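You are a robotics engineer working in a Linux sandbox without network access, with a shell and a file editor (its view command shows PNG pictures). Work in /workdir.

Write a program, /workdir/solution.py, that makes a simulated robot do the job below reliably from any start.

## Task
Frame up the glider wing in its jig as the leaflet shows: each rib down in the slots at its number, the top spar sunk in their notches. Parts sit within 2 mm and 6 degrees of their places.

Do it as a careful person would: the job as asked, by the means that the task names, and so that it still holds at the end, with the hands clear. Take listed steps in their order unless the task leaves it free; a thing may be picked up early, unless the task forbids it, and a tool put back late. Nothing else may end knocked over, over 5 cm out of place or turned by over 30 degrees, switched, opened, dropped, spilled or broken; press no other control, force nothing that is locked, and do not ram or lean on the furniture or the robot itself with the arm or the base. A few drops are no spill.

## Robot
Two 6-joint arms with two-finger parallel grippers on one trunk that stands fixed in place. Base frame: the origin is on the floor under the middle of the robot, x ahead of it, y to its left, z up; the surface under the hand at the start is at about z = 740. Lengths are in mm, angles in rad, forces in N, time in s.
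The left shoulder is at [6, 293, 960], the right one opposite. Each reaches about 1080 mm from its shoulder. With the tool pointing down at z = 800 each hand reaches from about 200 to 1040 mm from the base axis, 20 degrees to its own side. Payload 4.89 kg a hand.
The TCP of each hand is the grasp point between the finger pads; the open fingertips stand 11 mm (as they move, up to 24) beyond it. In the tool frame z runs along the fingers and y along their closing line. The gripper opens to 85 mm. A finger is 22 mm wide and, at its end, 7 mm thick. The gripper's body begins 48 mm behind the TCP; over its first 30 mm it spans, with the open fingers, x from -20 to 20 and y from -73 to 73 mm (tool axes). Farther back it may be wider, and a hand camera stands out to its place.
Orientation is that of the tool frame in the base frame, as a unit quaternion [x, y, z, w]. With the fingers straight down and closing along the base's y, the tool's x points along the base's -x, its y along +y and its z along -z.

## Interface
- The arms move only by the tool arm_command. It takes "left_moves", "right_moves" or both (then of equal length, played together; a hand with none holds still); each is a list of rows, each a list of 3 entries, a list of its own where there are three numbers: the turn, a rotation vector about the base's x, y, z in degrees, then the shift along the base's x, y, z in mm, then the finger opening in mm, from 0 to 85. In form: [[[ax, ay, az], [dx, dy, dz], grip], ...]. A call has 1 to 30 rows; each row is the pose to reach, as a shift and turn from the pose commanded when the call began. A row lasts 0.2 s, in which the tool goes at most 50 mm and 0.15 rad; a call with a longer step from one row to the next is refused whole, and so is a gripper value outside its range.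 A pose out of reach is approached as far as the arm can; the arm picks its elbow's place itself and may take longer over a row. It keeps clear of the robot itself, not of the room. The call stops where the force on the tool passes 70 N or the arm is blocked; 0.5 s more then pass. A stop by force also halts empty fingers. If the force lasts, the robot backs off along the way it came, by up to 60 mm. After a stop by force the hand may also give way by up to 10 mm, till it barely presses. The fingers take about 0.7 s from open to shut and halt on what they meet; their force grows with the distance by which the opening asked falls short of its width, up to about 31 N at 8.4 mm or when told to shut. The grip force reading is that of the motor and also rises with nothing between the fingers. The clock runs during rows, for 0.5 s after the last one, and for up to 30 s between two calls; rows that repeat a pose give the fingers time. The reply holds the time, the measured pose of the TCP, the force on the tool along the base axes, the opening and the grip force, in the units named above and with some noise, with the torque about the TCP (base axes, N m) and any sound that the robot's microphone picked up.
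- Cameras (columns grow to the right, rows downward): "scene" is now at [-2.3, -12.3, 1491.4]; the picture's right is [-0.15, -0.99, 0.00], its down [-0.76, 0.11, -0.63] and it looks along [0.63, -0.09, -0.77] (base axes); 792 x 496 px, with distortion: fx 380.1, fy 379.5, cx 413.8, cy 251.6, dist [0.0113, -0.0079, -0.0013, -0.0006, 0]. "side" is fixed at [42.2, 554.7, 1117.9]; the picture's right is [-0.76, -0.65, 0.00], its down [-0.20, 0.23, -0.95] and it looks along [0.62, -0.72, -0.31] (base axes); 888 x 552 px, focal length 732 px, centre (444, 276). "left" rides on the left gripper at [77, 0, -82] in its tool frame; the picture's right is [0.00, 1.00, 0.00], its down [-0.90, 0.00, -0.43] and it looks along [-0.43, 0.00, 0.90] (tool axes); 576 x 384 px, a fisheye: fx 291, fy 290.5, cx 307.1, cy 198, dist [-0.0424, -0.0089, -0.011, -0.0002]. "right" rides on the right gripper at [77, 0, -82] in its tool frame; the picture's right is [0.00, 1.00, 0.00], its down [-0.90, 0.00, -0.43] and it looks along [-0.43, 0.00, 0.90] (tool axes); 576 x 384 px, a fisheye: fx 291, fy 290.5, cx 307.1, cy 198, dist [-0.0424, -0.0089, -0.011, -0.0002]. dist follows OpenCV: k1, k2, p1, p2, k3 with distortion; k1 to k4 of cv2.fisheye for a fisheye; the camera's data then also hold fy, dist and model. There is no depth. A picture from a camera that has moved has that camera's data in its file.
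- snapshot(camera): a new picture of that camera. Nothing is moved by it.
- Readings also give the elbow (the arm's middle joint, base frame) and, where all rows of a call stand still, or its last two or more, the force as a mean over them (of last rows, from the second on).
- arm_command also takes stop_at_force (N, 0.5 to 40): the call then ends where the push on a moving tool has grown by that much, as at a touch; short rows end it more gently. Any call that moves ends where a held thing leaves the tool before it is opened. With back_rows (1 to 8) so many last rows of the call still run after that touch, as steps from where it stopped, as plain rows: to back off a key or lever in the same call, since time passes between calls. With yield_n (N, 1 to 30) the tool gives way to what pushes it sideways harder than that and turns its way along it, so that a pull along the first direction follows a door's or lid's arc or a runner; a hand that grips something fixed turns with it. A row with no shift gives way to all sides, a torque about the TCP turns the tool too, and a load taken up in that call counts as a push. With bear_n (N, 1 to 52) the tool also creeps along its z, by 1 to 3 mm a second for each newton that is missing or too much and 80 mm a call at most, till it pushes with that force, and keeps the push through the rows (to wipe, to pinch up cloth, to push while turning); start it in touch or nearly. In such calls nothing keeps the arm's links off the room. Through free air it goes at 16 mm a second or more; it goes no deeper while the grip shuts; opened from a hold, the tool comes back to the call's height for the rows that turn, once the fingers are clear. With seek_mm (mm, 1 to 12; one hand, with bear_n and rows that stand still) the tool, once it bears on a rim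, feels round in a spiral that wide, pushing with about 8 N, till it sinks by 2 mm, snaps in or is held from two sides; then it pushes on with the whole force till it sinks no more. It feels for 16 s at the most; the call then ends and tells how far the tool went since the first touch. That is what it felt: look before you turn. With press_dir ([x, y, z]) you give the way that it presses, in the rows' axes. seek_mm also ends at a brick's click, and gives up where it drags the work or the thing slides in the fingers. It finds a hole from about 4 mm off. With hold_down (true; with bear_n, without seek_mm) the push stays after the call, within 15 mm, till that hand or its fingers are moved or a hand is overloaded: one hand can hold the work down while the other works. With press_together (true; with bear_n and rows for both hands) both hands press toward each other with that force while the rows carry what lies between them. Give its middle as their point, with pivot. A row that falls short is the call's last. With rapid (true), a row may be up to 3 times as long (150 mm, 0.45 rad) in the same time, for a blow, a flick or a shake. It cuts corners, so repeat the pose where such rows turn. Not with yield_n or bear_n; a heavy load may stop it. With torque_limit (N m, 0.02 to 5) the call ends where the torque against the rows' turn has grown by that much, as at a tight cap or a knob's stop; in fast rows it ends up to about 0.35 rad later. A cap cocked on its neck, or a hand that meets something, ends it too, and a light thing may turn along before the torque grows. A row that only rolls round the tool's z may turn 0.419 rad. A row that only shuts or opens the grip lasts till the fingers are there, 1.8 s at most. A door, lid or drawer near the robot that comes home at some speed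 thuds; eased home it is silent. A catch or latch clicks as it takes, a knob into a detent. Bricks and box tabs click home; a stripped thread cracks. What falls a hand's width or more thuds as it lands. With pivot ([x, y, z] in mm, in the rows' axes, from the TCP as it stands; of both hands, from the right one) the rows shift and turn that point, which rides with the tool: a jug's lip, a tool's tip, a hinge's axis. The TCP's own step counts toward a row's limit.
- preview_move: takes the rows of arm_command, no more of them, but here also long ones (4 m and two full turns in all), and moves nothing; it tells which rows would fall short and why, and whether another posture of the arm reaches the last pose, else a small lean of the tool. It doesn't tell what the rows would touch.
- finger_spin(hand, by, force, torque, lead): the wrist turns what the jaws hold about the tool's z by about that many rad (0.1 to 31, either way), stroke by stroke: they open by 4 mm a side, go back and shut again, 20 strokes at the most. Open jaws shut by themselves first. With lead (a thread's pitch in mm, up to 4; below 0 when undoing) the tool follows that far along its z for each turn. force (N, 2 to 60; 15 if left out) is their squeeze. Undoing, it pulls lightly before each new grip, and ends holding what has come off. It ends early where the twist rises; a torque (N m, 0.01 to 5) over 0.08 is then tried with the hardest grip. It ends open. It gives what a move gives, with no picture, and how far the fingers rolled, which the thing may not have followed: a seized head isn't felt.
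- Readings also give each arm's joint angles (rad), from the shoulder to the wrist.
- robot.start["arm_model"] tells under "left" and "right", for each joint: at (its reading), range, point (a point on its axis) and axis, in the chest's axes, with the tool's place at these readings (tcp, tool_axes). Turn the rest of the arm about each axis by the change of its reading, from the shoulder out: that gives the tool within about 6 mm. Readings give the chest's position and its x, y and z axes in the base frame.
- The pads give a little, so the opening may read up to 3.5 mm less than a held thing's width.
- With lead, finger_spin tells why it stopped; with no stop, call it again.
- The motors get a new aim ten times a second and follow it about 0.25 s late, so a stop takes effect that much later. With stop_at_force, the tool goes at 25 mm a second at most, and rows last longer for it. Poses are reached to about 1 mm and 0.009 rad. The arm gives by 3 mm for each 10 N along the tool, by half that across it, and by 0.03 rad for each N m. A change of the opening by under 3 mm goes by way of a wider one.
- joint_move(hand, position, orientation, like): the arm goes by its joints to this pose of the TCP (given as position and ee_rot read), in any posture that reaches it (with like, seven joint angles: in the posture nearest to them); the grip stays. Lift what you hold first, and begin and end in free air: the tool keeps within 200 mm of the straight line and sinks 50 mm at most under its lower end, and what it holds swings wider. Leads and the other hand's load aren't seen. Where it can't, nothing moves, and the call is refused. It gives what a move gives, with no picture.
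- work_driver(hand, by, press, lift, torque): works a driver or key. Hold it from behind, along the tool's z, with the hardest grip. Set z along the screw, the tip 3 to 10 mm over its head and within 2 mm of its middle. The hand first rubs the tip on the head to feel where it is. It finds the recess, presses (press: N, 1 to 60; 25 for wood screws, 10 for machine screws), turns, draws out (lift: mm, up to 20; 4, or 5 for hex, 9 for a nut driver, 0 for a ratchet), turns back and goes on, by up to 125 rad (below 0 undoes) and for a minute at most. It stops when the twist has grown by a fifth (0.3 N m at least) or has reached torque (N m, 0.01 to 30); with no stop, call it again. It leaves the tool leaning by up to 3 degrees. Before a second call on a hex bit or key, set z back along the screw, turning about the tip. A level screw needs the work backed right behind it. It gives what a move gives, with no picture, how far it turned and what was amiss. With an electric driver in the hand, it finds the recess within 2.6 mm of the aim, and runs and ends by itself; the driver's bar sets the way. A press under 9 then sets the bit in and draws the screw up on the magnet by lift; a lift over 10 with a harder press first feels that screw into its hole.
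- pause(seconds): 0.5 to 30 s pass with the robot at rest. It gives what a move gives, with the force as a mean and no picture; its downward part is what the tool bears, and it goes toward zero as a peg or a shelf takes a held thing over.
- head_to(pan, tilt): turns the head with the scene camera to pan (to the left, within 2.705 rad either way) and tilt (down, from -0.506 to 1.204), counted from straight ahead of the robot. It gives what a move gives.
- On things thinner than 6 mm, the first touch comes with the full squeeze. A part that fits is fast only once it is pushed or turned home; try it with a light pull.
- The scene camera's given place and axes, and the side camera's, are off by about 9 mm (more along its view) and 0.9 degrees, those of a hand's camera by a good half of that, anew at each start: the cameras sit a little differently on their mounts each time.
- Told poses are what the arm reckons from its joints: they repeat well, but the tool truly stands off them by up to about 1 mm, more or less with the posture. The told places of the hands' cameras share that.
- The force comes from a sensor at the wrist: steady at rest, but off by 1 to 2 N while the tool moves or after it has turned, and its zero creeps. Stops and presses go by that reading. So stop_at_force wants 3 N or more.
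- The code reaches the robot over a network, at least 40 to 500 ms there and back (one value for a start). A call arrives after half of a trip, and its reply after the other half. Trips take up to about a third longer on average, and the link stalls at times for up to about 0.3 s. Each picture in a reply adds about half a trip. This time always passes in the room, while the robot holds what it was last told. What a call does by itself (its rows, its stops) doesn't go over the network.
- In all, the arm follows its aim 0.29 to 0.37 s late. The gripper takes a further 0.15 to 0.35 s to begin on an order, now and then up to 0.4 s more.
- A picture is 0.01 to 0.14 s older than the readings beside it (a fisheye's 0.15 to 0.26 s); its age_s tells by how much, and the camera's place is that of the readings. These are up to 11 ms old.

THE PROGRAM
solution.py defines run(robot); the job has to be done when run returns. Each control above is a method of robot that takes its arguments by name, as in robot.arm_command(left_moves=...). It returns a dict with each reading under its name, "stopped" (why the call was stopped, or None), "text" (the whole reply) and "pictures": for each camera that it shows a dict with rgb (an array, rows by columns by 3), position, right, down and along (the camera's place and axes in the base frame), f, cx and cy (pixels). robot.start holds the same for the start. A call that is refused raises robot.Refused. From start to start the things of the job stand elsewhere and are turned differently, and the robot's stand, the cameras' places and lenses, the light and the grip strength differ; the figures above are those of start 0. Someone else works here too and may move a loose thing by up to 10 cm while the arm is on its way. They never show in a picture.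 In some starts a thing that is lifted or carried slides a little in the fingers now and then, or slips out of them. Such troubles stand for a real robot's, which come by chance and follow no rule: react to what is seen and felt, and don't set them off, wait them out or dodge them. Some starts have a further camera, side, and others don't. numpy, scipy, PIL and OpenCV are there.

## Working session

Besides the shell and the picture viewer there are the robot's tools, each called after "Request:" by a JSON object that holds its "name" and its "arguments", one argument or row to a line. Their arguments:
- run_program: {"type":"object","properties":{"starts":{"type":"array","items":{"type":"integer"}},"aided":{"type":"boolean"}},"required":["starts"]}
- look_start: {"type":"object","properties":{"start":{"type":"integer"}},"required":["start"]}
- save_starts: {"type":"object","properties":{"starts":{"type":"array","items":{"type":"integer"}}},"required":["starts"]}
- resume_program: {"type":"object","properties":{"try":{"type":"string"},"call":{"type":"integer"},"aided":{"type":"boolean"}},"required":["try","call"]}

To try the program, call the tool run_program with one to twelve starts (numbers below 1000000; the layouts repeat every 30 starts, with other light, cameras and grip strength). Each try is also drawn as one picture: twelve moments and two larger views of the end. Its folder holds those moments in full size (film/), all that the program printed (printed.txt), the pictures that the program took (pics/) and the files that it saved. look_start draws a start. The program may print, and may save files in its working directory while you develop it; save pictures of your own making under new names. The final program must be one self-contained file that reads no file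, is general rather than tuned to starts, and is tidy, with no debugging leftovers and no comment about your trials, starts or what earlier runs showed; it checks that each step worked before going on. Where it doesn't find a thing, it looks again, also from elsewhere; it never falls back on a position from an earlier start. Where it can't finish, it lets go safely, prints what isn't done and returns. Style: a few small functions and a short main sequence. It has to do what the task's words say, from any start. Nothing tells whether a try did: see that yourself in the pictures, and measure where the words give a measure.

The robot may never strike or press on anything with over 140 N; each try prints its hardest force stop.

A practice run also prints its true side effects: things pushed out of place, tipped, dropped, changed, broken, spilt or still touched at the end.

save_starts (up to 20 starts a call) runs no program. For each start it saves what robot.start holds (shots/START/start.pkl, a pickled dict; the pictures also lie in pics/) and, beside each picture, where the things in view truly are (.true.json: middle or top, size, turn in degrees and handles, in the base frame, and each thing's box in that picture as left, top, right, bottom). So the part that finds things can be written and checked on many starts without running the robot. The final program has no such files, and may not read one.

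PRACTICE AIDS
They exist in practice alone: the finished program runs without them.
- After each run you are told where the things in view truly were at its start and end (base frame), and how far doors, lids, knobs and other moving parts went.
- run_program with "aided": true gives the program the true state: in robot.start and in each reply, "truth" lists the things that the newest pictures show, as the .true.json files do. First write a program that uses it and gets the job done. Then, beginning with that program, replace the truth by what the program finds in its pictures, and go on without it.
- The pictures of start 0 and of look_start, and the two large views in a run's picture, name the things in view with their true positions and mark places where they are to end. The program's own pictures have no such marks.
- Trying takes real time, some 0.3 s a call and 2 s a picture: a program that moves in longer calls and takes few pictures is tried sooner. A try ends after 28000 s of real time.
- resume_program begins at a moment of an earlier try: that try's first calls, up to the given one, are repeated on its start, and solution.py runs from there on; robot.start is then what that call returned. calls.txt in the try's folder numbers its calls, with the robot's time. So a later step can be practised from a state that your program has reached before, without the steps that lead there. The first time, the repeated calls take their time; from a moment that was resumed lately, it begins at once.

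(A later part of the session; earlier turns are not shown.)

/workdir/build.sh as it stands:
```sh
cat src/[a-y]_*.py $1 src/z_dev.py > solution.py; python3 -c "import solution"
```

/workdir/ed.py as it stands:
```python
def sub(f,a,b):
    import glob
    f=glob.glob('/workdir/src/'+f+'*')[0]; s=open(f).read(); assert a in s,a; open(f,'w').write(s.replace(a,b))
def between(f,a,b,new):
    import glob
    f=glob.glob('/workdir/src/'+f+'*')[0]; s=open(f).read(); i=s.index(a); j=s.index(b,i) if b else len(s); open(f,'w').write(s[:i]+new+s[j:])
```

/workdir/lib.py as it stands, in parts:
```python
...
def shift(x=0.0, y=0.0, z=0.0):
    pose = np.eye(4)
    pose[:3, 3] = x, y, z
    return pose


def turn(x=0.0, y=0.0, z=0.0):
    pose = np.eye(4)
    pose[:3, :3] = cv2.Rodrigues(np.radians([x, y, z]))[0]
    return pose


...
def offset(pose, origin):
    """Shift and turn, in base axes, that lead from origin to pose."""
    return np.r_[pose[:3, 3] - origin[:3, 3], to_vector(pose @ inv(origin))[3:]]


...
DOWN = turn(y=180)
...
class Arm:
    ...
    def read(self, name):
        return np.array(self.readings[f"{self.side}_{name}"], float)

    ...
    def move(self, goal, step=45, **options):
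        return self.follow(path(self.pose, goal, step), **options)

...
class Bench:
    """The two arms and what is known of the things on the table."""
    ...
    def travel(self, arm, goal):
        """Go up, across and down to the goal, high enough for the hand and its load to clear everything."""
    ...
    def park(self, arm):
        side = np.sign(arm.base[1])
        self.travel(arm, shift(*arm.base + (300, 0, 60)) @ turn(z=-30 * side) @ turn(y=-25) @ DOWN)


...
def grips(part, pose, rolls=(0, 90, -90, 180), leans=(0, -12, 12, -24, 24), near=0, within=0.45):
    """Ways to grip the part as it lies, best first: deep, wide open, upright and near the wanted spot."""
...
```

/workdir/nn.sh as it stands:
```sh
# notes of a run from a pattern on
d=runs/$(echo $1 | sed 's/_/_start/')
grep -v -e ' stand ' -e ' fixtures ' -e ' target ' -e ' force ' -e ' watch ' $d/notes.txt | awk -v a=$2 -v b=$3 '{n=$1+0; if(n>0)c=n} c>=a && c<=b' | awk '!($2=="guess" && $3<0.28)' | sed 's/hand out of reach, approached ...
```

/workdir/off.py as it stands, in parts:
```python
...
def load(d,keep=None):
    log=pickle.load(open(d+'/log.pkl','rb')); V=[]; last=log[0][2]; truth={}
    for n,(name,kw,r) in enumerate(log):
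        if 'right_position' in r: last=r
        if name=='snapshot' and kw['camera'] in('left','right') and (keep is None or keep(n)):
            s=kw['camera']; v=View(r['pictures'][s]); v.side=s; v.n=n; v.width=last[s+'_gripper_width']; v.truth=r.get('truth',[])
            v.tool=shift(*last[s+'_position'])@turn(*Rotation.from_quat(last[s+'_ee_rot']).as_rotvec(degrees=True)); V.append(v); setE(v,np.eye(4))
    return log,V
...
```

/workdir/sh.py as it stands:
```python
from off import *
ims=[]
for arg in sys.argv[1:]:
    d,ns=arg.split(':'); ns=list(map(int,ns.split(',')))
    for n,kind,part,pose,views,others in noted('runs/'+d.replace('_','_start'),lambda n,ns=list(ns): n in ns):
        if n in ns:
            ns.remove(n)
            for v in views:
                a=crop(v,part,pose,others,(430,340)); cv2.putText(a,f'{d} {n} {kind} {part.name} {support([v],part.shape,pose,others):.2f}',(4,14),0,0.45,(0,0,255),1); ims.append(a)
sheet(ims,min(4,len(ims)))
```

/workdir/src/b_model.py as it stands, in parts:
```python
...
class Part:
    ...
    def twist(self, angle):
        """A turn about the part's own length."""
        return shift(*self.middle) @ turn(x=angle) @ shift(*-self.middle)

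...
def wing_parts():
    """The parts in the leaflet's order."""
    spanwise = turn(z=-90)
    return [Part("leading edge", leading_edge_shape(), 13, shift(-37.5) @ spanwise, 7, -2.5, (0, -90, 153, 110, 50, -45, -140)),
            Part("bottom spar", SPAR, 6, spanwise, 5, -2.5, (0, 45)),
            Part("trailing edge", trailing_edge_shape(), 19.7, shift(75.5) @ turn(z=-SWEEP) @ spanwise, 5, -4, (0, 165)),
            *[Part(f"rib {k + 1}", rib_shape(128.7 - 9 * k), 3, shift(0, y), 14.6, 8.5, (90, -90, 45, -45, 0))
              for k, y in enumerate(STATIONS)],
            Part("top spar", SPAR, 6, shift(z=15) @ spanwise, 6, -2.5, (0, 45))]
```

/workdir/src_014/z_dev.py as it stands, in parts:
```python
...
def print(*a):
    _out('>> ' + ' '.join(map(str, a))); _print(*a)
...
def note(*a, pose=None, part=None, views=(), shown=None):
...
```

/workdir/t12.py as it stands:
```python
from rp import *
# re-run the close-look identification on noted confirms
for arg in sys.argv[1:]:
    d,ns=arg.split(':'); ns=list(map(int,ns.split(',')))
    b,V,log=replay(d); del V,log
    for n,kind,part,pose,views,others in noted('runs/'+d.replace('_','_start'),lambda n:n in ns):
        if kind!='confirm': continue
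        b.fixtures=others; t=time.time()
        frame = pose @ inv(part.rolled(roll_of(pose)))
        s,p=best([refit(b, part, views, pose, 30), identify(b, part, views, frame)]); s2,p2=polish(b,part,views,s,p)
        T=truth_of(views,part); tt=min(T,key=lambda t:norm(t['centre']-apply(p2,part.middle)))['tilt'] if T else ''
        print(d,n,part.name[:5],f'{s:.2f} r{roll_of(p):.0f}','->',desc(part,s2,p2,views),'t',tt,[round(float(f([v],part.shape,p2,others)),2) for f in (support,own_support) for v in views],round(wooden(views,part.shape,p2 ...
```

```bash
cd /workdir && python3 - <<'E'
from ed import *
sub('b_model','(0, -90, 153, 110, 50, -45, -140)','(0, -90, 153, 135, 105, 50, -45, -140)')
E
export OMP_NUM_THREADS=1; python3 t12.py 014_66:70,126,145,195; sh nn.sh 014_61 483 509; sh nn.sh 014_89 207 250;  sh nn.sh 014_89 385 420; python3 sh.py 014_61:486,496,498 014_89:209,388
```

```text
014_66 70 leadi 0.65 r135 -> TRUE  0.65 @[550.4 -42.7 762.3] h-51 r135 e[0.4 0.3 1.3] t 131 [0.69, 0.65, 0.66, 0.6] 1.0 8
014_66 126 leadi 0.80 r135 -> TRUE  0.80 @[492.9 -16.1 744.8] h91 r135 e[-0.1 0.9 0.8] t 137 [0.79, 0.85, 0.77, 0.81] 1.0 7
014_66 145 leadi 0.82 r135 -> TRUE  0.82 @[492.8 -16.2 744.7] h91 r135 e[-0.2 0.8 0.7] t 137 [0.82, 0.86, 0.78, 0.81] 1.0 7
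014_66 195 leadi 0.79 r135 -> TRUE  0.79 @[494.2 -22.6 744.6] h-90 r135 e[0.2 0.4 0.6] t 137 [0.86, 0.74, 0.81, 0.7] 1.0 7
483 confirm rib 6 0.75 @[650.8 -336.8 748.4] h59 r-94 err[0.8 0.2 1.4] y90 t95
486 pick left 0.79 grip [-13.9 -22.1 15.5 78.0 -0.0 -0.0] 21.00 33 @[650.3 -336.4 748.4] h59 r-94 err[0.3 0.6 1.4] y90 t95
489 width 21.20 [1.1 -1.0 -2.8 -0.1 -0.2 0.1]
491 present -78.00 [0.7 0.6 1.8 -0.2 0.2 -0.1] [0.4 0.3 0.0 1.5 1.5 1.0 2.5]
495 offered 0.32 [-11.1 -2.9 0.5 -8.0 8.8 3.2] @[445.9 -26.1 1002.0] h126 r-47 err[10.9 -11.1 1.0] y40 t49
497 pick right 0.12 grip [16.1 0.0 32.8 0.0 -0.0 0.0] 3.00 23 @[445.5 -26.5 1001.5] h126 r-47 err[10.5 -11.5 0.5] y40 t49
>> rib 6: it has been moved
  [502] stopped in row 3 (left hand): touch
509 confirm rib 6 0.05 @[539.7 -71.0 784.5] h88 r18 err[-2.3 -2.0 33.5] y-1 t0
207 confirm rib 3 0.78 @[667.7 -264.3 748.7] h18 r105 err[-1.3 -0.3 1.7] y89 t105
210 pick left 0.65 grip [-10.4 20.6 0.7 -114.0 -0.0 0.0] 21.00 25 @[667.8 -264.5 749.0] h18 r105 err[-1.2 -0.5 2.0] y89 t105
  [212] stopped in row 7 (left hand): touch
213 width 6.30 [0.7 -1.1 5.7 -0.1 -0.3 -0.2]
>> rib 3: the fingers did not get hold of it
220 confirm rib 3 0.78 @[670.2 -268.1 743.7] h17 r90 err[-1.8 -0.1 2.7] y111 t90
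222 pick right 0.80 grip [-0.4 22.7 10.5 -90.0 -0.0 0.0] 21.00 33 @[670.3 -268.2 743.7] h17 r90 err[-1.7 -0.2 2.7] y111 t90
  [224] stopped in row 7 (right hand): touch
225 width 20.60 [0.5 -0.1 -1.2 -0.2 0.1 0.3]
  [228] stopped in row 8 (right hand): touch
234 confirm rib 3 0.83 @[489.3 -8.3 743.2] h90 r90 err[-0.7 -0.3 2.2] y-173 t90
237 pick left 0.85 grip [39.6 22.8 8.5 -90.0 -0.0 0.0] 17.01 29 @[489.2 -8.3 743.2] h90 r90 err[-0.8 -0.3 2.2] y-173 t90
  [239] stopped in row 7 (left hand): touch
240 width 17.50 [-0.4 -0.7 -0.3 -0.0 -0.3 0.1]
242 present 90.00 [0.8 -0.4 0.5 0.0 -0.1 0.4] [0.3 0.4 0.0 1.5 1.4 0.9 -0.7]
246 offered 0.70 [0.5 -1.4 -1.8 0.7 -1.5 0.1] @[450.9 -20.7 998.6] h-51 r46 err[-1.1 0.3 0.6] y-139 t46
248 pick right 0.70 grip [9.6 0.0 32.8 0.0 -0.0 0.0] 3.00 23 @[451.1 -20.5 998.8] h-51 r46 err[-0.9 0.5 0.8] y-139 t46
385 confirm rib 5 0.67 @[613.4 -204.2 770.6] h15 r92 err[-1.6 -0.2 2.6] y0 t90
388 pick left 0.70 grip [-19.4 22.7 10.2 -90.0 -0.0 0.0] 20.47 32 @[613.4 -204.0 770.6] h15 r92 err[-1.6 0.0 2.6] y0 t90
  [390] stopped in row 7 (left hand): touch
391 width 0.00 [0.1 -0.9 1.5 -0.0 -0.4 0.0]
>> rib 5: the fingers did not get hold of it
398 confirm rib 5 0.70 @[612.9 -201.3 770.7] h14 r91 err[-1.1 -0.3 2.7] y0 t90
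401 pick left 0.75 grip [30.6 22.8 8.9 -90.0 -0.0 0.0] 17.74 30 @[613.0 -201.2 770.7] h14 r91 err[-1.0 -0.2 2.7] y0 t90
404 width 17.80 [0.8 -1.6 -1.2 -0.4 -0.3 0.1]
406 present 90.00 [1.5 1.0 1.5 0.2 -0.1 -0.1] [0.3 0.4 0.0 1.5 1.4 0.9 -0.7]
410 offered 0.75 [0.3 -2.8 -2.6 -0.5 -5.4 -0.7] @[450.4 -18.9 998.4] h-54 r45 err[-1.6 0.1 0.4] y-141 t45
412 pick right 0.74 grip [0.6 0.0 32.8 0.0 -0.0 0.0] 3.00 23 @[450.4 -18.8 998.5] h-54 r45 err[-1.6 0.2 0.5] y-141 t45
415 width 3.10 [0.7 0.5 -0.5 -0.2 0.3 0.4]
415 taken [0.6 0.0 0.0 2.3 3.1 1.6 1.5] [0.2 -0.3 1.2]
```

```bash
cd /workdir && cat > st.py <<'E'
import glob,re,sys,numpy as np
for f in sorted(sum((glob.glob(f'runs/{a}_start*/notes.txt') for a in sys.argv[1:]),[])):
    S={k:[] for k in('confirm','pick','watch','seated')}; big=[]; nj=0; mis=[]
    for l in open(f):
        w=l.split()
        if 'no jig' in l: nj+=1
        if len(w)>2 and w[1] in S:
            S[w[1]].append(float(re.search(r' (-?\d\.\d\d) ',l).group(1)))
            A=[np.array(x.split(),float) for x in re.findall(r'\[([^\]]*)\]',l)]
            if w[1]=='watch' and np.abs(A[1]).max()>2.5: big.append(f'{w[0]}:{w[2]}{A[1]}')
            if w[1]=='seated': mis.append(A[1].max())
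    print(f[5:-10],*[f'{k} {min(v):.2f}/{np.median(v):.2f}({len(v)})' for k,v in S.items() if v],'mis',max(mis,default=0),'nojig',nj,*big[:3])
E
python3 st.py 012 013 014
```

```text
012_start21 confirm -0.22/0.75(14) pick 0.37/0.51(11) watch 0.39/0.64(56) seated 0.55/0.66(10) mis 1.1 nojig 0 106:0.69[-1.8  0.2  3.3 -0.   0.1  0. ] 143:0.45[ 2.8 -0.  -0.1  0.   0.   0. ] 355:0.47[-0.5 -0.   1.8 -0.   2.9 -0. ]
012_start22 confirm 0.77/0.79(5) pick 0.73/0.77(5) mis 0 nojig 0
012_start27 confirm 0.49/0.67(12) pick 0.23/0.54(13) watch 0.35/0.65(71) seated 0.46/0.55(10) mis 1.3 nojig 0 64:0.57[ 0.4  0.2  7.8 -0.  -0.4  0.1] 369:0.64[-0.3  0.1  3.2  0.  -0.4  0. ]
012_start8 confirm 0.11/0.62(13) pick 0.40/0.57(8) watch 0.40/0.60(26) seated 0.54/0.58(6) mis 2.6 nojig 0 93:0.78[ 3.2  0.   0.1  0.  -0.   0. ]
013_start60 confirm 0.68/0.73(10) pick 0.47/0.65(10) watch 0.41/0.68(48) seated 0.57/0.62(10) mis 0.9 nojig 0
013_start61 mis 0 nojig 0
013_start62 confirm 0.53/0.75(11) pick 0.52/0.62(10) watch 0.37/0.62(39) seated 0.47/0.57(10) mis 1.8 nojig 0
013_start65 mis 0 nojig 0
013_start66 confirm 0.56/0.67(14) pick 0.51/0.58(13) watch 0.22/0.41(96) seated 0.31/0.56(13) mis 1.8 nojig 109 285:0.24[-16.7   0.2  -0.2  -0.   -0.9   0. ] 358:0.34[-15.4  -0.2  -0.1  -0.    3.3   0. ] 361:0.39[ 8.1 -0.  -0.7 -0.  -0.2 -0. ]
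013_start72 confirm 0.51/0.71(10) pick 0.45/0.59(10) watch 0.40/0.64(38) seated 0.45/0.59(10) mis 1.2 nojig 0
013_start73 confirm 0.69/0.73(10) pick 0.53/0.62(10) watch 0.42/0.66(51) seated 0.48/0.56(10) mis 0.7 nojig 0 55:0.67[-0.2 -0.   5.9 -0.   0.  -0. ]
013_start74 confirm 0.00/0.49(24) pick 0.17/0.52(15) watch 0.32/0.64(37) seated 0.52/0.62(10) mis 1.6 nojig 0
013_start77 confirm 0.66/0.78(11) pick 0.46/0.54(11) watch 0.41/0.67(39) seated 0.57/0.66(10) mis 1.1 nojig 0
013_start82 confirm 0.64/0.77(12) pick 0.46/0.54(11) watch 0.06/0.65(52) seated 0.53/0.62(10) mis 2.8 nojig 0 320:0.09[-4.5 -0.  -1.4  0.  -2.7  0.1] 323:0.53[ 4.1  0.1  2.1 -0.   2.5 -0. ] 332:0.06[-11.8  -0.   -2.4   0.   -1.5   0.1]
013_start86 confirm 0.26/0.48(27) pick 0.47/0.63(11) watch 0.44/0.69(26) seated 0.57/0.63(8) mis 1.0 nojig 0 86:0.44[-5.6  0.1 -0.5  0.   0.  -0. ]
013_start89 confirm 0.49/0.51(7) mis 0 nojig 0
014_start61 confirm 0.05/0.74(21) pick 0.12/0.64(20) watch 0.47/0.68(58) seated 0.58/0.65(10) mis 0.9 nojig 0 199:0.66[ 0.3 -0.  -1.4 -0.  -3.5  0.1]
014_start63 confirm 0.69/0.77(15) pick 0.42/0.60(15) watch 0.43/0.69(33) seated 0.58/0.69(9) mis 1.6 nojig 0
014_start64 confirm 0.17/0.46(24) pick 0.35/0.42(7) watch 0.38/0.41(22) seated 0.34/0.38(6) mis 4.0 nojig 0 205:0.43[ 0.6  0.9 -2.6 -0.   0.2 -0.2]
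014_start66 confirm 0.16/0.47(18) pick 0.40/0.64(10) mis 0 nojig 0
014_start69 confirm 0.16/0.23(6) mis 0 nojig 0
014_start70 confirm 0.17/0.46(44) pick 0.22/0.68(11) watch 0.54/0.67(20) seated 0.59/0.66(5) mis 1.2 nojig 0
014_start74 confirm 0.07/0.42(16) pick 0.42/0.67(8) watch 0.44/0.68(15) seated 0.56/0.66(5) mis 1.3 nojig 0
014_start89 confirm 0.31/0.73(26) pick 0.41/0.66(18) watch 0.45/0.70(34) seated 0.60/0.66(9) mis 1.8 nojig 0
```

```bash
cd /workdir && awk '{n=$1+0; if(n>0)c=n} c>=305 && c<=365' runs/013_start82/notes.txt | cut -c1-150; awk '{n=$1+0; if(n>0)c=n} c>=45 && c<=62' runs/013_start73/notes.txt | cut -c1-150; grep -e ' jig ' runs/013_start66/notes.txt runs/014_start66/notes.txt; OMP_NUM_THREADS=1 python3 sh.py 013_82:317,320,323,332
```

```text
305 watch 0.53 home [2.5 -0.6 16.0 -0.3 -0.5 -0.3] slid [0.6 0.0 -1.6 -0.0 -0.8 0.1]
308 watch 0.53 home [1.1 -0.4 17.0 -0.3 -0.5 0.2] slid [-0.2 0.0 0.0 -0.0 -0.0 -0.0]
  [309] stopped in row 14 (right hand): touch
309 force [-0.5 -0.3 -0.2]
311 watch 0.38 home [0.2 -0.5 3.7 0.2 -1.1 0.3] slid [0.2 -0.0 -0.0 0.0 -0.9 0.1]
314 watch 0.55 home [0.1 -0.4 17.3 0.2 0.0 0.2] slid [-0.2 -0.0 0.2 -0.0 1.1 -0.0]
317 watch 0.51 home [1.2 -0.5 17.3 0.3 -0.3 0.3] slid [0.0 -0.0 0.0 -0.0 -0.4 0.0]
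318 force [0.2 -0.3 1.1]
320 watch 0.09 home [-4.9 -0.5 -2.5 -0.3 -3.0 -0.2] slid [-4.5 -0.0 -1.4 0.0 -2.7 0.1]
323 watch 0.53 home [-1.1 -0.3 19.1 -0.2 -0.1 -0.2] slid [4.1 0.1 2.1 -0.0 2.5 -0.0]
326 watch 0.51 home [2.1 -0.6 17.1 -0.2 0.0 -0.2] slid [0.7 -0.1 -1.0 -0.0 0.1 0.0]
329 watch 0.49 home [0.8 -0.5 17.2 -0.2 0.2 0.2] slid [-0.3 -0.0 0.3 -0.0 0.2 -0.0]
330 force [-0.2 0.1 -0.2]
332 watch 0.06 home [-11.7 -0.2 -3.4 0.3 -1.8 0.4] slid [-11.8 -0.0 -2.4 0.0 -1.5 0.1]
335 watch 0.59 home [0.0 0.1 20.7 0.3 -0.1 0.4] slid [11.8 0.1 2.7 -0.0 1.7 -0.0]
336 force [-0.6 -0.2 2.1]
338 watch 0.37 home [0.6 -0.5 -1.6 0.3 -1.7 -0.2] slid [0.8 -0.1 -1.1 0.0 -1.5 0.0]
342 seated 0.57 [0.4 -0.5 -1.7 0.3 -1.8 -0.1] [0.1 0.7 2.8] @[600.0 -214.5 769.9] h0 r0 err[-0.0 1.5 -1.1] y-90 t0
347 confirm rib 6 0.72 @[599.6 -214.5 771.7] h0 r-1 err[-0.4 1.5 0.7] y-90 t0
351 confirm top spar 0.68 @[542.3 118.2 755.4] h-1 r0 err[0.3 1.2 0.4] y-1 t0
353 pick right 0.46 grip [0.0 0.0 24.9 0.0 -0.0 0.0] 6.00 18 @[542.3 118.2 755.4] h-1 r0 err[0.3 1.2 0.4] y-1 t0
356 width 6.10 [0.0 -0.3 -0.3 0.2 -0.1 0.3]
357 target [0.0 0.4 0.0 0.0 0.0 -0.0]
361 watch 0.67 home [-0.6 0.9 27.9 -0.0 0.2 -0.1] slid [-0.5 0.1 0.3 0.0 0.1 -0.0]
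364 watch 0.65 home [-0.2 0.0 8.3 -0.0 0.1 -0.1] slid [-0.3 0.0 0.1 0.0 -0.0 -0.0]
365 force [0.2 -0.2 2.1]
45 confirm leading edge 0.72 @[763.4 -87.3 759.8] h84 r-1 err[-0.6 -0.3 0.8] y83 t0
47 pick right 0.62 grip [0.0 0.0 24.9 0.0 -0.0 0.0] 13.10 25 @[762.9 -87.2 759.8] h84 r-1 err[-1.1 -0.2 0.8] y83 t0
50 width 12.70 [-0.2 -0.1 -0.4 -0.1 -0.3 -0.5]
51 target [0.0 0.0 0.0 0.0 0.0 0.0]
55 watch 0.67 home [-0.3 0.6 34.4 0.2 0.1 0.4] slid [-0.2 -0.0 5.9 -0.0 0.0 -0.0]
58 watch 0.67 home [-0.4 0.1 8.9 0.2 0.2 -0.1] slid [0.0 -0.0 -0.2 0.0 0.0 0.0]
59 force [0.5 1.3 4.5]
61 watch 0.69 home [0.4 0.1 0.3 -0.3 0.0 -0.1] slid [0.0 0.0 -0.1 0.0 -0.0 0.0]
runs/013_start66/notes.txt:12 jig right 5 [594.1 -89.1 761.4 -0.0 0.1 -0.1] [4.1 -1.2 4.9 0.1 0.4 -0.1]
runs/013_start66/notes.txt:23 jig left 5 [594.8 -89.8 759.8 -0.0 -0.0 -0.2] [1.9 -3.7 -15.9 0.0 0.1 -0.5]
runs/014_start66/notes.txt:12 jig right 5 [594.1 -89.2 761.3 0.0 0.1 -0.1] [4.1 -1.3 4.9 0.0 0.4 -0.1]
runs/014_start66/notes.txt:23 jig left 5 [594.6 -89.7 759.9 0.0 -0.0 -0.1] [1.8 -3.8 -16.1 0.0 0.2 -0.6]
```

View /workdir/pics/a.png

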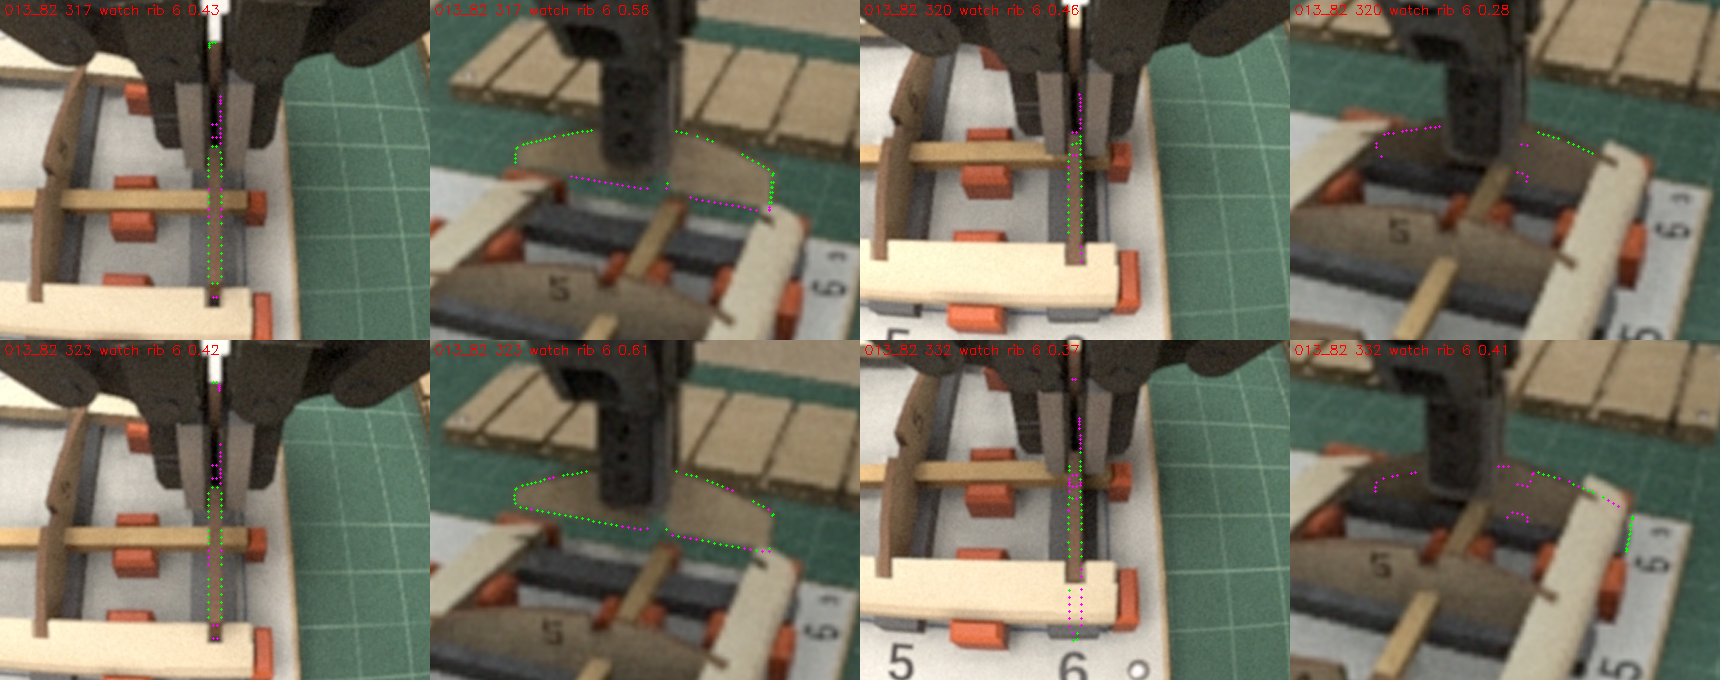

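```bash
cd /workdir && cat > mv.py <<'E'
import pickle,glob,sys,numpy as np
from numpy.linalg import norm
for f in sorted(sum((glob.glob(f'runs/{a}_start*/log.pkl') for a in sys.argv[1:]),[])):
    log=pickle.load(open(f,'rb')); first={}; out=[]; gripped=0
    T0=[(t['name'],np.array(t['centre'])) for t in log[0][2].get('truth',[])]
    said=set(); grips=[]
    for n,(name,kw,r) in enumerate(log):
        for s in('left','right'):
            if s+'_moves' in kw and kw[s+'_moves'][0][2]==0 and len(kw[s+'_moves'])==3: grips.append(np.array(r[s+'_position']))
        for t in r.get('truth',[]):
            c=np.array(t['centre']); same=[c0 for k,c0 in T0 if k==t['name']]
            if same and min(norm(c-c0) for c0 in same)>12 and t['name'] not in said:
                said.add(t['name'])
                if not any(norm(g[:2]-c0[:2])<(25 if 'rib' in t['name'] else 70) for g in grips for c0 in same): out.append(f"{n} {t['name']} {same}->{c} y{t['yaw']} t{t['tilt']}")
    print(f[5:-8],len(T0),*out)
E
python3 mv.py 009 010 011 012 013 014 2>&1 | cut -c1-250; head -c 1500 summ.txt
```

```text
009_start4 16
010_start0 12
010_start4 16
010_start7 16
010_start8 12
011_start4 16 36 timer battery [array([556., 395., 752.])]->[580. 413. 752.] y-49.0 t0
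012_start21 13
012_start22 16
012_start27 16
012_start8 12
013_start60 15
013_start61 15
013_start62 15
013_start65 16
013_start66 16
013_start72 16
013_start73 16
013_start74 14
013_start77 16
013_start82 16
013_start86 16
013_start89 13
014_start61 15
014_start63 16
014_start64 16
014_start66 16
014_start69 16
014_start70 16
014_start74 14
014_start89 13
== 0 [557.2, 61.7, 1093.0] [451.3, -417.1, 1017.3] [-0.1, -0.0, 960.0] ['scene', 'right', 'left', 'side'] [-0.147, 0.883] [((496, 792), 380.1, 'radial'), ((384, 576), 291.0, 'fisheye'), ((384, 576), 291.0, 'fisheye'), ((552, 888), 732.0, None)]
    leading edge strip [561.0, -84.0, 759.0] [270.0, 13.0, 14.0] 173.0 0 [752.0, 767.0] {}
    spruce spar [626.0, 143.0, 755.0] [270.0, 6.0, 6.0] 0.0 0 [752.0, 758.0] {}
    spruce spar [626.0, 171.0, 755.0] [270.0, 6.0, 6.0] 0.0 0 [752.0, 758.0] {}
    trailing edge strip [626.0, 206.0, 756.0] [270.0, 69.0, 7.0] 10.0 0 [752.0, 759.0] {}
    wing rib [642.0, -352.0, 755.0] [3.0, 129.0, 21.0] 0.0 0 [744.0, 765.0] {}
    wing rib [546.0, -352.0, 755.0] [3.0, 120.0, 21.0] 0.0 0 [744.0, 765.0] {}
    wing rib [706.0, -352.0, 755.0] [3.0, 111.0, 21.0] 0.0 0 [744.0, 765.0] {}
    wing rib [578.0, -352.0, 755.0] [3.0, 102.0, 21.0] 0.0 0 [744.0, 765.0] {}
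    wing rib [674.0, -352.0, 755.0] [3.0, 93.0, 21.0] 0.0 0 [744.0, 765.0] {}
    wing rib [610.0, -352.0, 755.0] [3.0, 84.0, 21.0] 0.0 0 [744.0, 765.0] {}
    green receiver card [656.0, 324.0, 766.0] [9.0, 40.0, 43.0] -90.0 1 [744.0, 787.0] {}
    red receiver card [656.0, 358.0, 766.0] [9.0, 40.0, 43.0] -90.0 1 [744.0, 787.0] {}
== 1 [559.5, 31.7, 1093.1] [633.6, -472.3, 1041.0] [0.0, -0.1, 959.9] ['scene', 'right', 'left', 'side'] [-0.204, 0.85] [((496, 792), 318.0, 'radial'), ((384, 576), 291.0, 'fisheye'), ((384, 576), 291.0, 'fisheye'), ((552, 888), 758.3, None)]
    leading edge stri
```

```bash
cd /workdir && cat > lay.py <<'E'
import json,glob,numpy as np
for s in range(30):
    T={}
    for f in glob.glob(f'shots/{s}/pics/*.true.json'):
        j=json.load(open(f)); j=j if isinstance(j,list) else j.get('things',j)
        for t in j: T[(t['name'],tuple(t['centre']))]=t
    T=list(T.values()); R=[t for t in T if 'rib' in t['name']]
    o=np.mean([t['centre'] for t in R],axis=0)-(32,-262,-5)
    out=[]
    for t in T:
        if any(k in t['name'] for k in('edge','spar')):
            c=np.array(t['centre'])-o
            if abs(c[0]-32)>1.5 or t['tilt']>0 or min(abs(c[1]-y) for y in(199,233,261,296))>1.5: out.append(f"{t['name'][:5]}({c[0]:.0f},{c[1]:.0f},{c[2]:.0f}) y{t['yaw']:.0f} t{t['tilt']}")
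    print(s,o[:2].round(),len(R),{(t['yaw'],t['tilt']) for t in R},*out)
E
python3 lay.py
```

```text
0 [594. -90.] 6 {(0.0, 0)} leadi(-33,6,-1) y173 t0
1 [ 644. -140.] 6 {(0.0, 0)} leadi(44,186,-1) y177 t0
2 [594. -90.] 6 {(0.0, 0)} leadi(-6,176,-1) y-179 t0 spruc(14,204,-5) y0 t0 spruc(32,259,-5) y3 t0
3 [594. -90.] 6 {(0.0, 0)}
4 [594. -90.] 6 {(0.0, 0)}
5 [ 594. -140.] 6 {(0.0, 0)} leadi(26,177,-1) y168 t0 spruc(30,232,-5) y0 t0
6 [594. -90.] 6 {(0.0, 0)}
7 [594. -90.] 6 {(0.0, 0)} leadi(-31,176,-2) y176 t5 spruc(12,213,-5) y0 t0 trail(33,293,-4) y6 t0
8 [594. -90.] 6 {(0.0, 0)} leadi(-131,-63,-6) y131 t4 spruc(14,218,-5) y-3 t0 trail(34,296,-4) y10 t0
9 [594. -90.] 6 {(0.0, 0)}
10 [594. -90.] 6 {(0.0, 0)} spruc(34,228,-5) y1 t0
11 [ 594. -140.] 6 {(0.0, 0)} spruc(33,264,-5) y1 t0
12 [ 644. -140.] 6 {(0.0, 0)} leadi(149,46,-4) y71 t10
13 [644. -90.] 6 {(0.0, 0)} leadi(119,3,-1) y83 t0 spruc(-59,203,-5) y-9 t0
14 [594. -90.] 6 {(0.0, 0)} leadi(139,44,-3) y-107 t13 spruc(30,214,-5) y-4 t0
15 [594. -90.] 6 {(0.0, 0)}
16 [594. -90.] 6 {(0.0, 0)} leadi(-47,152,-1) y-172 t0 spruc(53,219,-5) y1 t0
17 [644. -90.] 6 {(0.0, 0)} leadi(42,46,-1) y-3 t0 spruc(33,183,-5) y2 t0 spruc(51,213,-5) y1 t0
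18 [594. -90.] 6 {(0.0, 0)}
19 [594. -90.] 6 {(0.0, 0)}
20 [594. -90.] 6 {(0.0, 0)} trail(37,300,-4) y11 t0
21 [ 694. -140.] 6 {(0.0, 0)} leadi(-93,172,-6) y169 t77
22 [594. -90.] 6 {(0.0, 0)} leadi(144,66,-13) y-85 t0 spruc(-52,207,-5) y-1 t0
23 [ 694. -140.] 6 {(0.0, 0)}
24 [ 644. -140.] 6 {(0.0, 0)}
25 [594. -90.] 6 {(0.0, 0)} spruc(29,264,-5) y-1 t0
26 [594. -90.] 6 {(0.0, 0)} leadi(-133,-54,-6) y56 t5 spruc(12,211,-5) y-3 t0
27 [594. -90.] 6 {(0.0, 0)} leadi(-62,161,-14) y-178 t90
28 [594. -90.] 6 {(0.0, 0)} spruc(34,225,-5) y0 t0
29 [594. -90.] 6 {(0.0, 0)} leadi(176,-13,-13) y-88 t0 spruc(50,195,-9) y15 t4 spruc(31,258,-5) y-2 t0
```

```bash
cd /workdir && cat > exp_ho.py <<'E'


def run(robot):
    bench = Bench(robot); left, right = bench.arms; part = bench.parts[0]
    bench.park(left); bench.park(right)
    for x, z, h in ((620, 1060, -50), (580, 1060, -40)):
      for roll, end in ((180, 0), (180, 180), (-180, 0)):
        pose = shift(x, -20, z) @ turn(z=h if roll > 0 else h + 180) @ turn(x=roll / 2) @ shift(*-part.middle)
        held = turn(x=-roll) @ shift(-50, 0, -14) @ turn(z=end) @ shift(z=24) @ DOWN
        grip = shift(z=24) @ DOWN
        left.opening = 13; right.opening = 85
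        try:
            bench.travel(left, pose @ held)
            note('L', x, z, h, roll, end, offset(left.pose, pose @ held), left.read('joint angles'), left.read('elbow'))
            for side in (-45, 45):
                bench.travel(right, pose @ grip @ shift(0, side, -115)); note('R', right.read('joint angles'))
            right.opening = 33
            for tw in (0, -20, 20):
                g = pose @ part.twist(tw) @ grip
                right.move(g @ shift(z=-45), 25); right.move(g, 15); note('R', tw, offset(right.pose, g), right.read('joint angles'), right.read('elbow'))
                if tw == 0: robot.snapshot(camera='scene')
                right.move(right.pose @ shift(z=-80), 25)
            left.move(left.pose @ shift(z=-100), 25); note('back', left.read('joint angles'))
            bench.park(left); bench.park(right)
        except Trouble as t: print(t)
E
sh build.sh exp_ho.py
```

```text
(no output)
```

Request:
{"name": "run_program", "arguments": {
  "starts": [69],
  "aided": true
}}

```text
start 69: the program ran to its end; ended at 279 s after 106 calls; force stops 0; side effects: none; picture: runs/016_start69/film.png
truly, at the start (base frame, mm): leading edge strip middle [626.0, 109.0, 759.0], turned 0.0 degrees; spruce spar middle [626.0, 143.0, 755.0], turned 0.0 degrees; spruce spar middle [626.0, 171.0, 755.0], turned 0.0 degrees; trailing edge strip middle [626.0, 206.0, 756.0], turned 10.0 degrees; wing rib middle [642.0, -352.0, 755.0], turned 0.0 degrees; wing rib middle [546.0, -352.0, 755.0], turned 0.0 degrees; wing rib middle [706.0, -352.0, 755.0], turned 0.0 degrees; wing rib middle [578.0, -352.0, 755.0], turned 0.0 degrees; wing rib middle [674.0, -352.0, 755.0], turned 0.0 degrees; wing rib middle [610.0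, -352.0, 755.0], turned 0.0 degrees; wing leaflet middle [833.0, -185.0, 873.0], turned -89.0 degrees; green receiver card middle [656.0, 324.0, 766.0], turned -90.0 degrees; red receiver card middle [656.0, 358.0, 766.0], turned -90.0 degrees; blue receiver card middle [656.0, 392.0, 766.0], turned -90.0 degrees; timer battery middle [556.0, 395.0, 752.0], turned -86.0 degrees; yellow receiver card middle [656.0, 426.0, 766.0], turned -90.0 degrees
truly, at the end (base frame, mm): leading edge strip middle [626.0, 109.0, 759.0], turned 0.0 degrees; spruce spar middle [626.0, 143.0, 755.0], turned 0.0 degrees; spruce spar middle [626.0, 171.0, 755.0], turned 0.0 degrees; trailing edge strip middle [626.0, 206.0, 756.0], turned 10.0 degrees; wing rib middle [642.0, -352.0, 755.0], turned 0.0 degrees; wing rib middle [546.0, -352.0, 755.0], turned 0.0 degrees; wing rib middle [706.0, -352.0, 755.0], turned 0.0 degrees; wing rib middle [578.0, -352.0, 755.0], turned 0.0 degrees; wing rib middle [674.0, -352.0, 755.0], turned 0.0 degrees; wing rib middle [610.0, -352.0, 755.0], turned 0.0 degrees; timer antenna middle [501.0, 485.0, 776.0], turned 90.0 degrees; timer battery middle [556.0, 395.0, 752.0], turned -86.0 degrees; thumb nut middle [501.0, 575.0, 746.0], turned 90.0 degrees; yellow receiver card middle [656.0, 426.0, 766.0], turned -90.0 degrees; blue receiver card middle [656.0, 392.0, 766.0], turned -90.0 degrees; red receiver card middle [656.0, 358.0, 766.0], turned -90.0 degrees
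cpu 1 calls 107 pics 6
```

```bash
cd /workdir && sed 's/hand out of reach, approached as far as the arm can//' runs/015_start69/notes.txt | cut -c1-170
```

```text
sed: can't read runs/015_start69/notes.txt: No such file or directory
```

```bash
cd /workdir && sed 's/hand out of reach, approached as far as the arm can//' runs/016_start69/notes.txt | cut -c1-170 | grep -v 'R \['
```

```text
3 L 620 1060 -50 180 0 [-0.2 -0.2 -0.5 0.4 -0.0 0.2] [0.1 1.0 0.0 0.6 0.1 0.7 -1.6] [414.9 364.0 1186.9]
  [4] right : row 14 (row 14: the arm would meet the robot's body; short by 17.0 mm and 0.087 rad)
7 R 0 [-0.1 0.7 -0.2 -0.4 -0.0 -0.2] [0.3 0.6 0.0 2.1 4.3 1.1 1.6] [287.2 -352.0 1313.1]
11 R -20 [0.9 -0.1 0.0 0.1 -0.0 -0.4] [0.3 0.3 0.0 2.1 3.7 1.2 1.4] [195.9 -373.9 1360.1]
  [13] right : row 6 (row 6: joint 4 at its end (1 is at the shoulder); short by 6.0 mm and 0.07 rad)
14 R 20 [-0.6 0.3 0.4 0.0 0.1 0.1] [0.3 0.8 0.0 1.9 4.7 1.2 1.7] [363.0 -328.0 1243.0]
  [15] right : row 2 (row 2: joint 4 at its end (1 is at the shoulder); short by 21.0 mm and 0.0 rad)
16 back [0.1 1.3 0.0 0.0 -0.2 0.8 -1.6]
20 L 620 1060 -50 180 180 [-0.3 0.9 -0.2 -0.1 -0.1 0.3] [0.1 1.0 0.0 0.6 0.1 0.7 1.6] [415.0 365.1 1188.0]
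  [21] right : row 14 (row 14: the arm would meet the robot's body; short by 17.0 mm and 0.087 rad)
24 R 0 [-0.0 -0.5 -0.2 -0.0 0.3 -0.3] [0.3 0.6 0.0 2.1 4.3 1.1 1.6] [287.0 -353.0 1313.0]
28 R -20 [-0.3 -0.2 0.0 -0.3 0.2 -0.2] [0.3 0.3 0.0 2.1 3.6 1.2 1.4] [194.0 -375.0 1361.0]
  [30] right : row 6 (row 6: joint 4 at its end (1 is at the shoulder); short by 6.0 mm and 0.07 rad)
31 R 20 [0.4 0.1 -0.5 0.3 -0.2 -0.2] [0.3 0.8 0.0 1.9 4.7 1.2 1.7] [364.9 -326.9 1241.0]
  [32] right : row 2 (row 2: joint 4 at its end (1 is at the shoulder); short by 22.0 mm and 0.0 rad)
33 back [0.1 1.3 0.0 0.0 -0.2 0.8 1.6]
38 L 620 1060 -50 -180 0 [-20.6 29.8 -2.8 -4.0 -12.5 0.5] [0.2 1.2 0.0 0.1 -0.0 0.7 1.5] [454.9 339.0 1094.0]
42 R 0 [-2.4 -0.9 -0.6 0.0 0.3 0.2] [0.3 0.6 0.0 2.1 4.3 1.1 -1.6] [286.8 -354.0 1313.0]
  [45] right : row 3 (row 3: joint 4 at its end (1 is at the shoulder); short by 9.0 mm and 0.07 rad)
46 R -20 [-0.2 -0.2 -0.7 0.0 -0.3 -0.1] [0.3 0.8 0.0 1.9 4.7 1.2 -1.4] [364.9 -327.0 1242.0]
  [47] right : row 2 (row 2: joint 4 at its end (1 is at the shoulder); short by 21.0 mm and 0.0 rad)
49 R 20 [-0.3 -0.8 1.1 -0.1 -0.0 -0.3] [0.3 0.3 0.0 2.1 3.7 1.2 -1.7] [194.0 -375.0 1360.9]
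51 back [0.2 1.3 0.0 0.1 -0.1 0.7 1.5]
55 L 580 1060 -40 180 0 [-0.2 -0.2 -0.2 -0.1 0.1 0.1] [0.1 0.8 0.0 1.1 0.3 0.6 -1.6] [349.1 379.9 1269.1]
  [56] right : row 15 (row 15: the arm would meet the robot's body; short by 18.0 mm and 0.105 rad)
59 R 0 [-0.3 -0.1 0.2 0.1 -0.0 -0.2] [0.2 0.6 0.0 2.2 4.3 0.9 1.6] [283.1 -371.1 1319.1]
63 R -20 [0.3 -0.7 -0.3 -0.2 -0.2 -0.2] [0.2 0.3 0.0 2.2 3.6 1.0 1.3] [175.0 -389.0 1368.2]
  [65] right : row 6 (row 6: joint 4 at its end (1 is at the shoulder); short by 11.0 mm and 0.14 rad)
  [66] right : row 2 (row 2: joint 4 at its end (1 is at the shoulder); short by 11.0 mm and 0.035 rad)
66 R 20 [-21.8 -26.7 -1.9 -4.9 4.0 0.1] [0.1 0.7 0.0 2.1 4.8 0.9 1.8] [339.9 -374.9 1277.0]
  [67] right : row 1 (row 1: joint 4 at its end (1 is at the shoulder); short by 17.0 mm and 0.0 rad)
68 back [-0.0 0.9 0.0 0.9 0.2 0.7 -1.6]
72 L 580 1060 -40 180 180 [-0.1 -0.1 0.8 0.0 -0.1 0.4] [0.1 0.7 0.0 1.1 0.3 0.6 1.6] [346.9 380.0 1271.0]
  [73] right : row 15 (row 15: the arm would meet the robot's body; short by 19.0 mm and 0.105 rad)
76 R 0 [-0.3 0.1 0.0 -0.3 0.0 -0.3] [0.2 0.6 0.0 2.2 4.3 0.9 1.6] [280.9 -371.0 1320.1]
80 R -20 [0.2 0.3 0.0 -0.1 -0.2 -0.0] [0.2 0.3 0.0 2.2 3.6 1.0 1.3] [175.0 -387.9 1368.0]
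  [82] right : row 6 (row 6: joint 4 at its end (1 is at the shoulder); short by 12.0 mm and 0.14 rad)
  [83] right : row 2 (row 2: joint 4 at its end (1 is at the shoulder); short by 11.0 mm and 0.035 rad)
83 R 20 [-21.6 -26.6 -2.5 -4.6 4.1 0.3] [0.1 0.7 0.0 2.1 4.8 0.9 1.8] [340.0 -374.9 1276.0]
  [84] right : row 1 (row 1: joint 4 at its end (1 is at the shoulder); short by 17.0 mm and 0.0 rad)
85 back [-0.0 0.9 0.0 0.9 0.2 0.7 1.6]
  [88] right : row 21 (row 21: the arm would meet the other arm; short by 9.0 mm and 0.052 rad)
90 L 580 1060 -40 -180 0 [-0.5 0.2 0.5 0.1 -0.3 0.1] [0.2 1.1 0.0 0.5 0.0 0.5 1.6] [422.0 344.9 1170.2]
94 R 0 [0.4 0.1 0.0 -0.2 -0.0 0.2] [0.2 0.6 0.0 2.2 4.3 0.9 -1.6] [282.0 -372.0 1318.9]
  [97] right : row 2 (row 2: joint 4 at its end (1 is at the shoulder); short by 4.0 mm and 0.035 rad)
  [98] right : row 2 (row 2: joint 4 at its end (1 is at the shoulder); short by 6.0 mm and 0.035 rad)
98 R -20 [-22.3 -27.6 -2.0 -4.9 3.8 -0.1] [0.1 0.7 0.0 2.1 4.8 0.9 -1.4] [339.8 -375.1 1277.2]
  [99] right : row 1 (row 1: joint 4 at its end (1 is at the shoulder); short by 17.0 mm and 0.0 rad)
101 R 20 [-0.1 0.8 0.4 -0.1 -0.0 -0.3] [0.2 0.3 0.0 2.2 3.6 1.0 -1.8] [174.1 -388.0 1367.9]
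103 back [0.1 1.3 0.0 0.1 -0.2 0.6 1.6]
>> cpu 1 calls 107 pics 6
```

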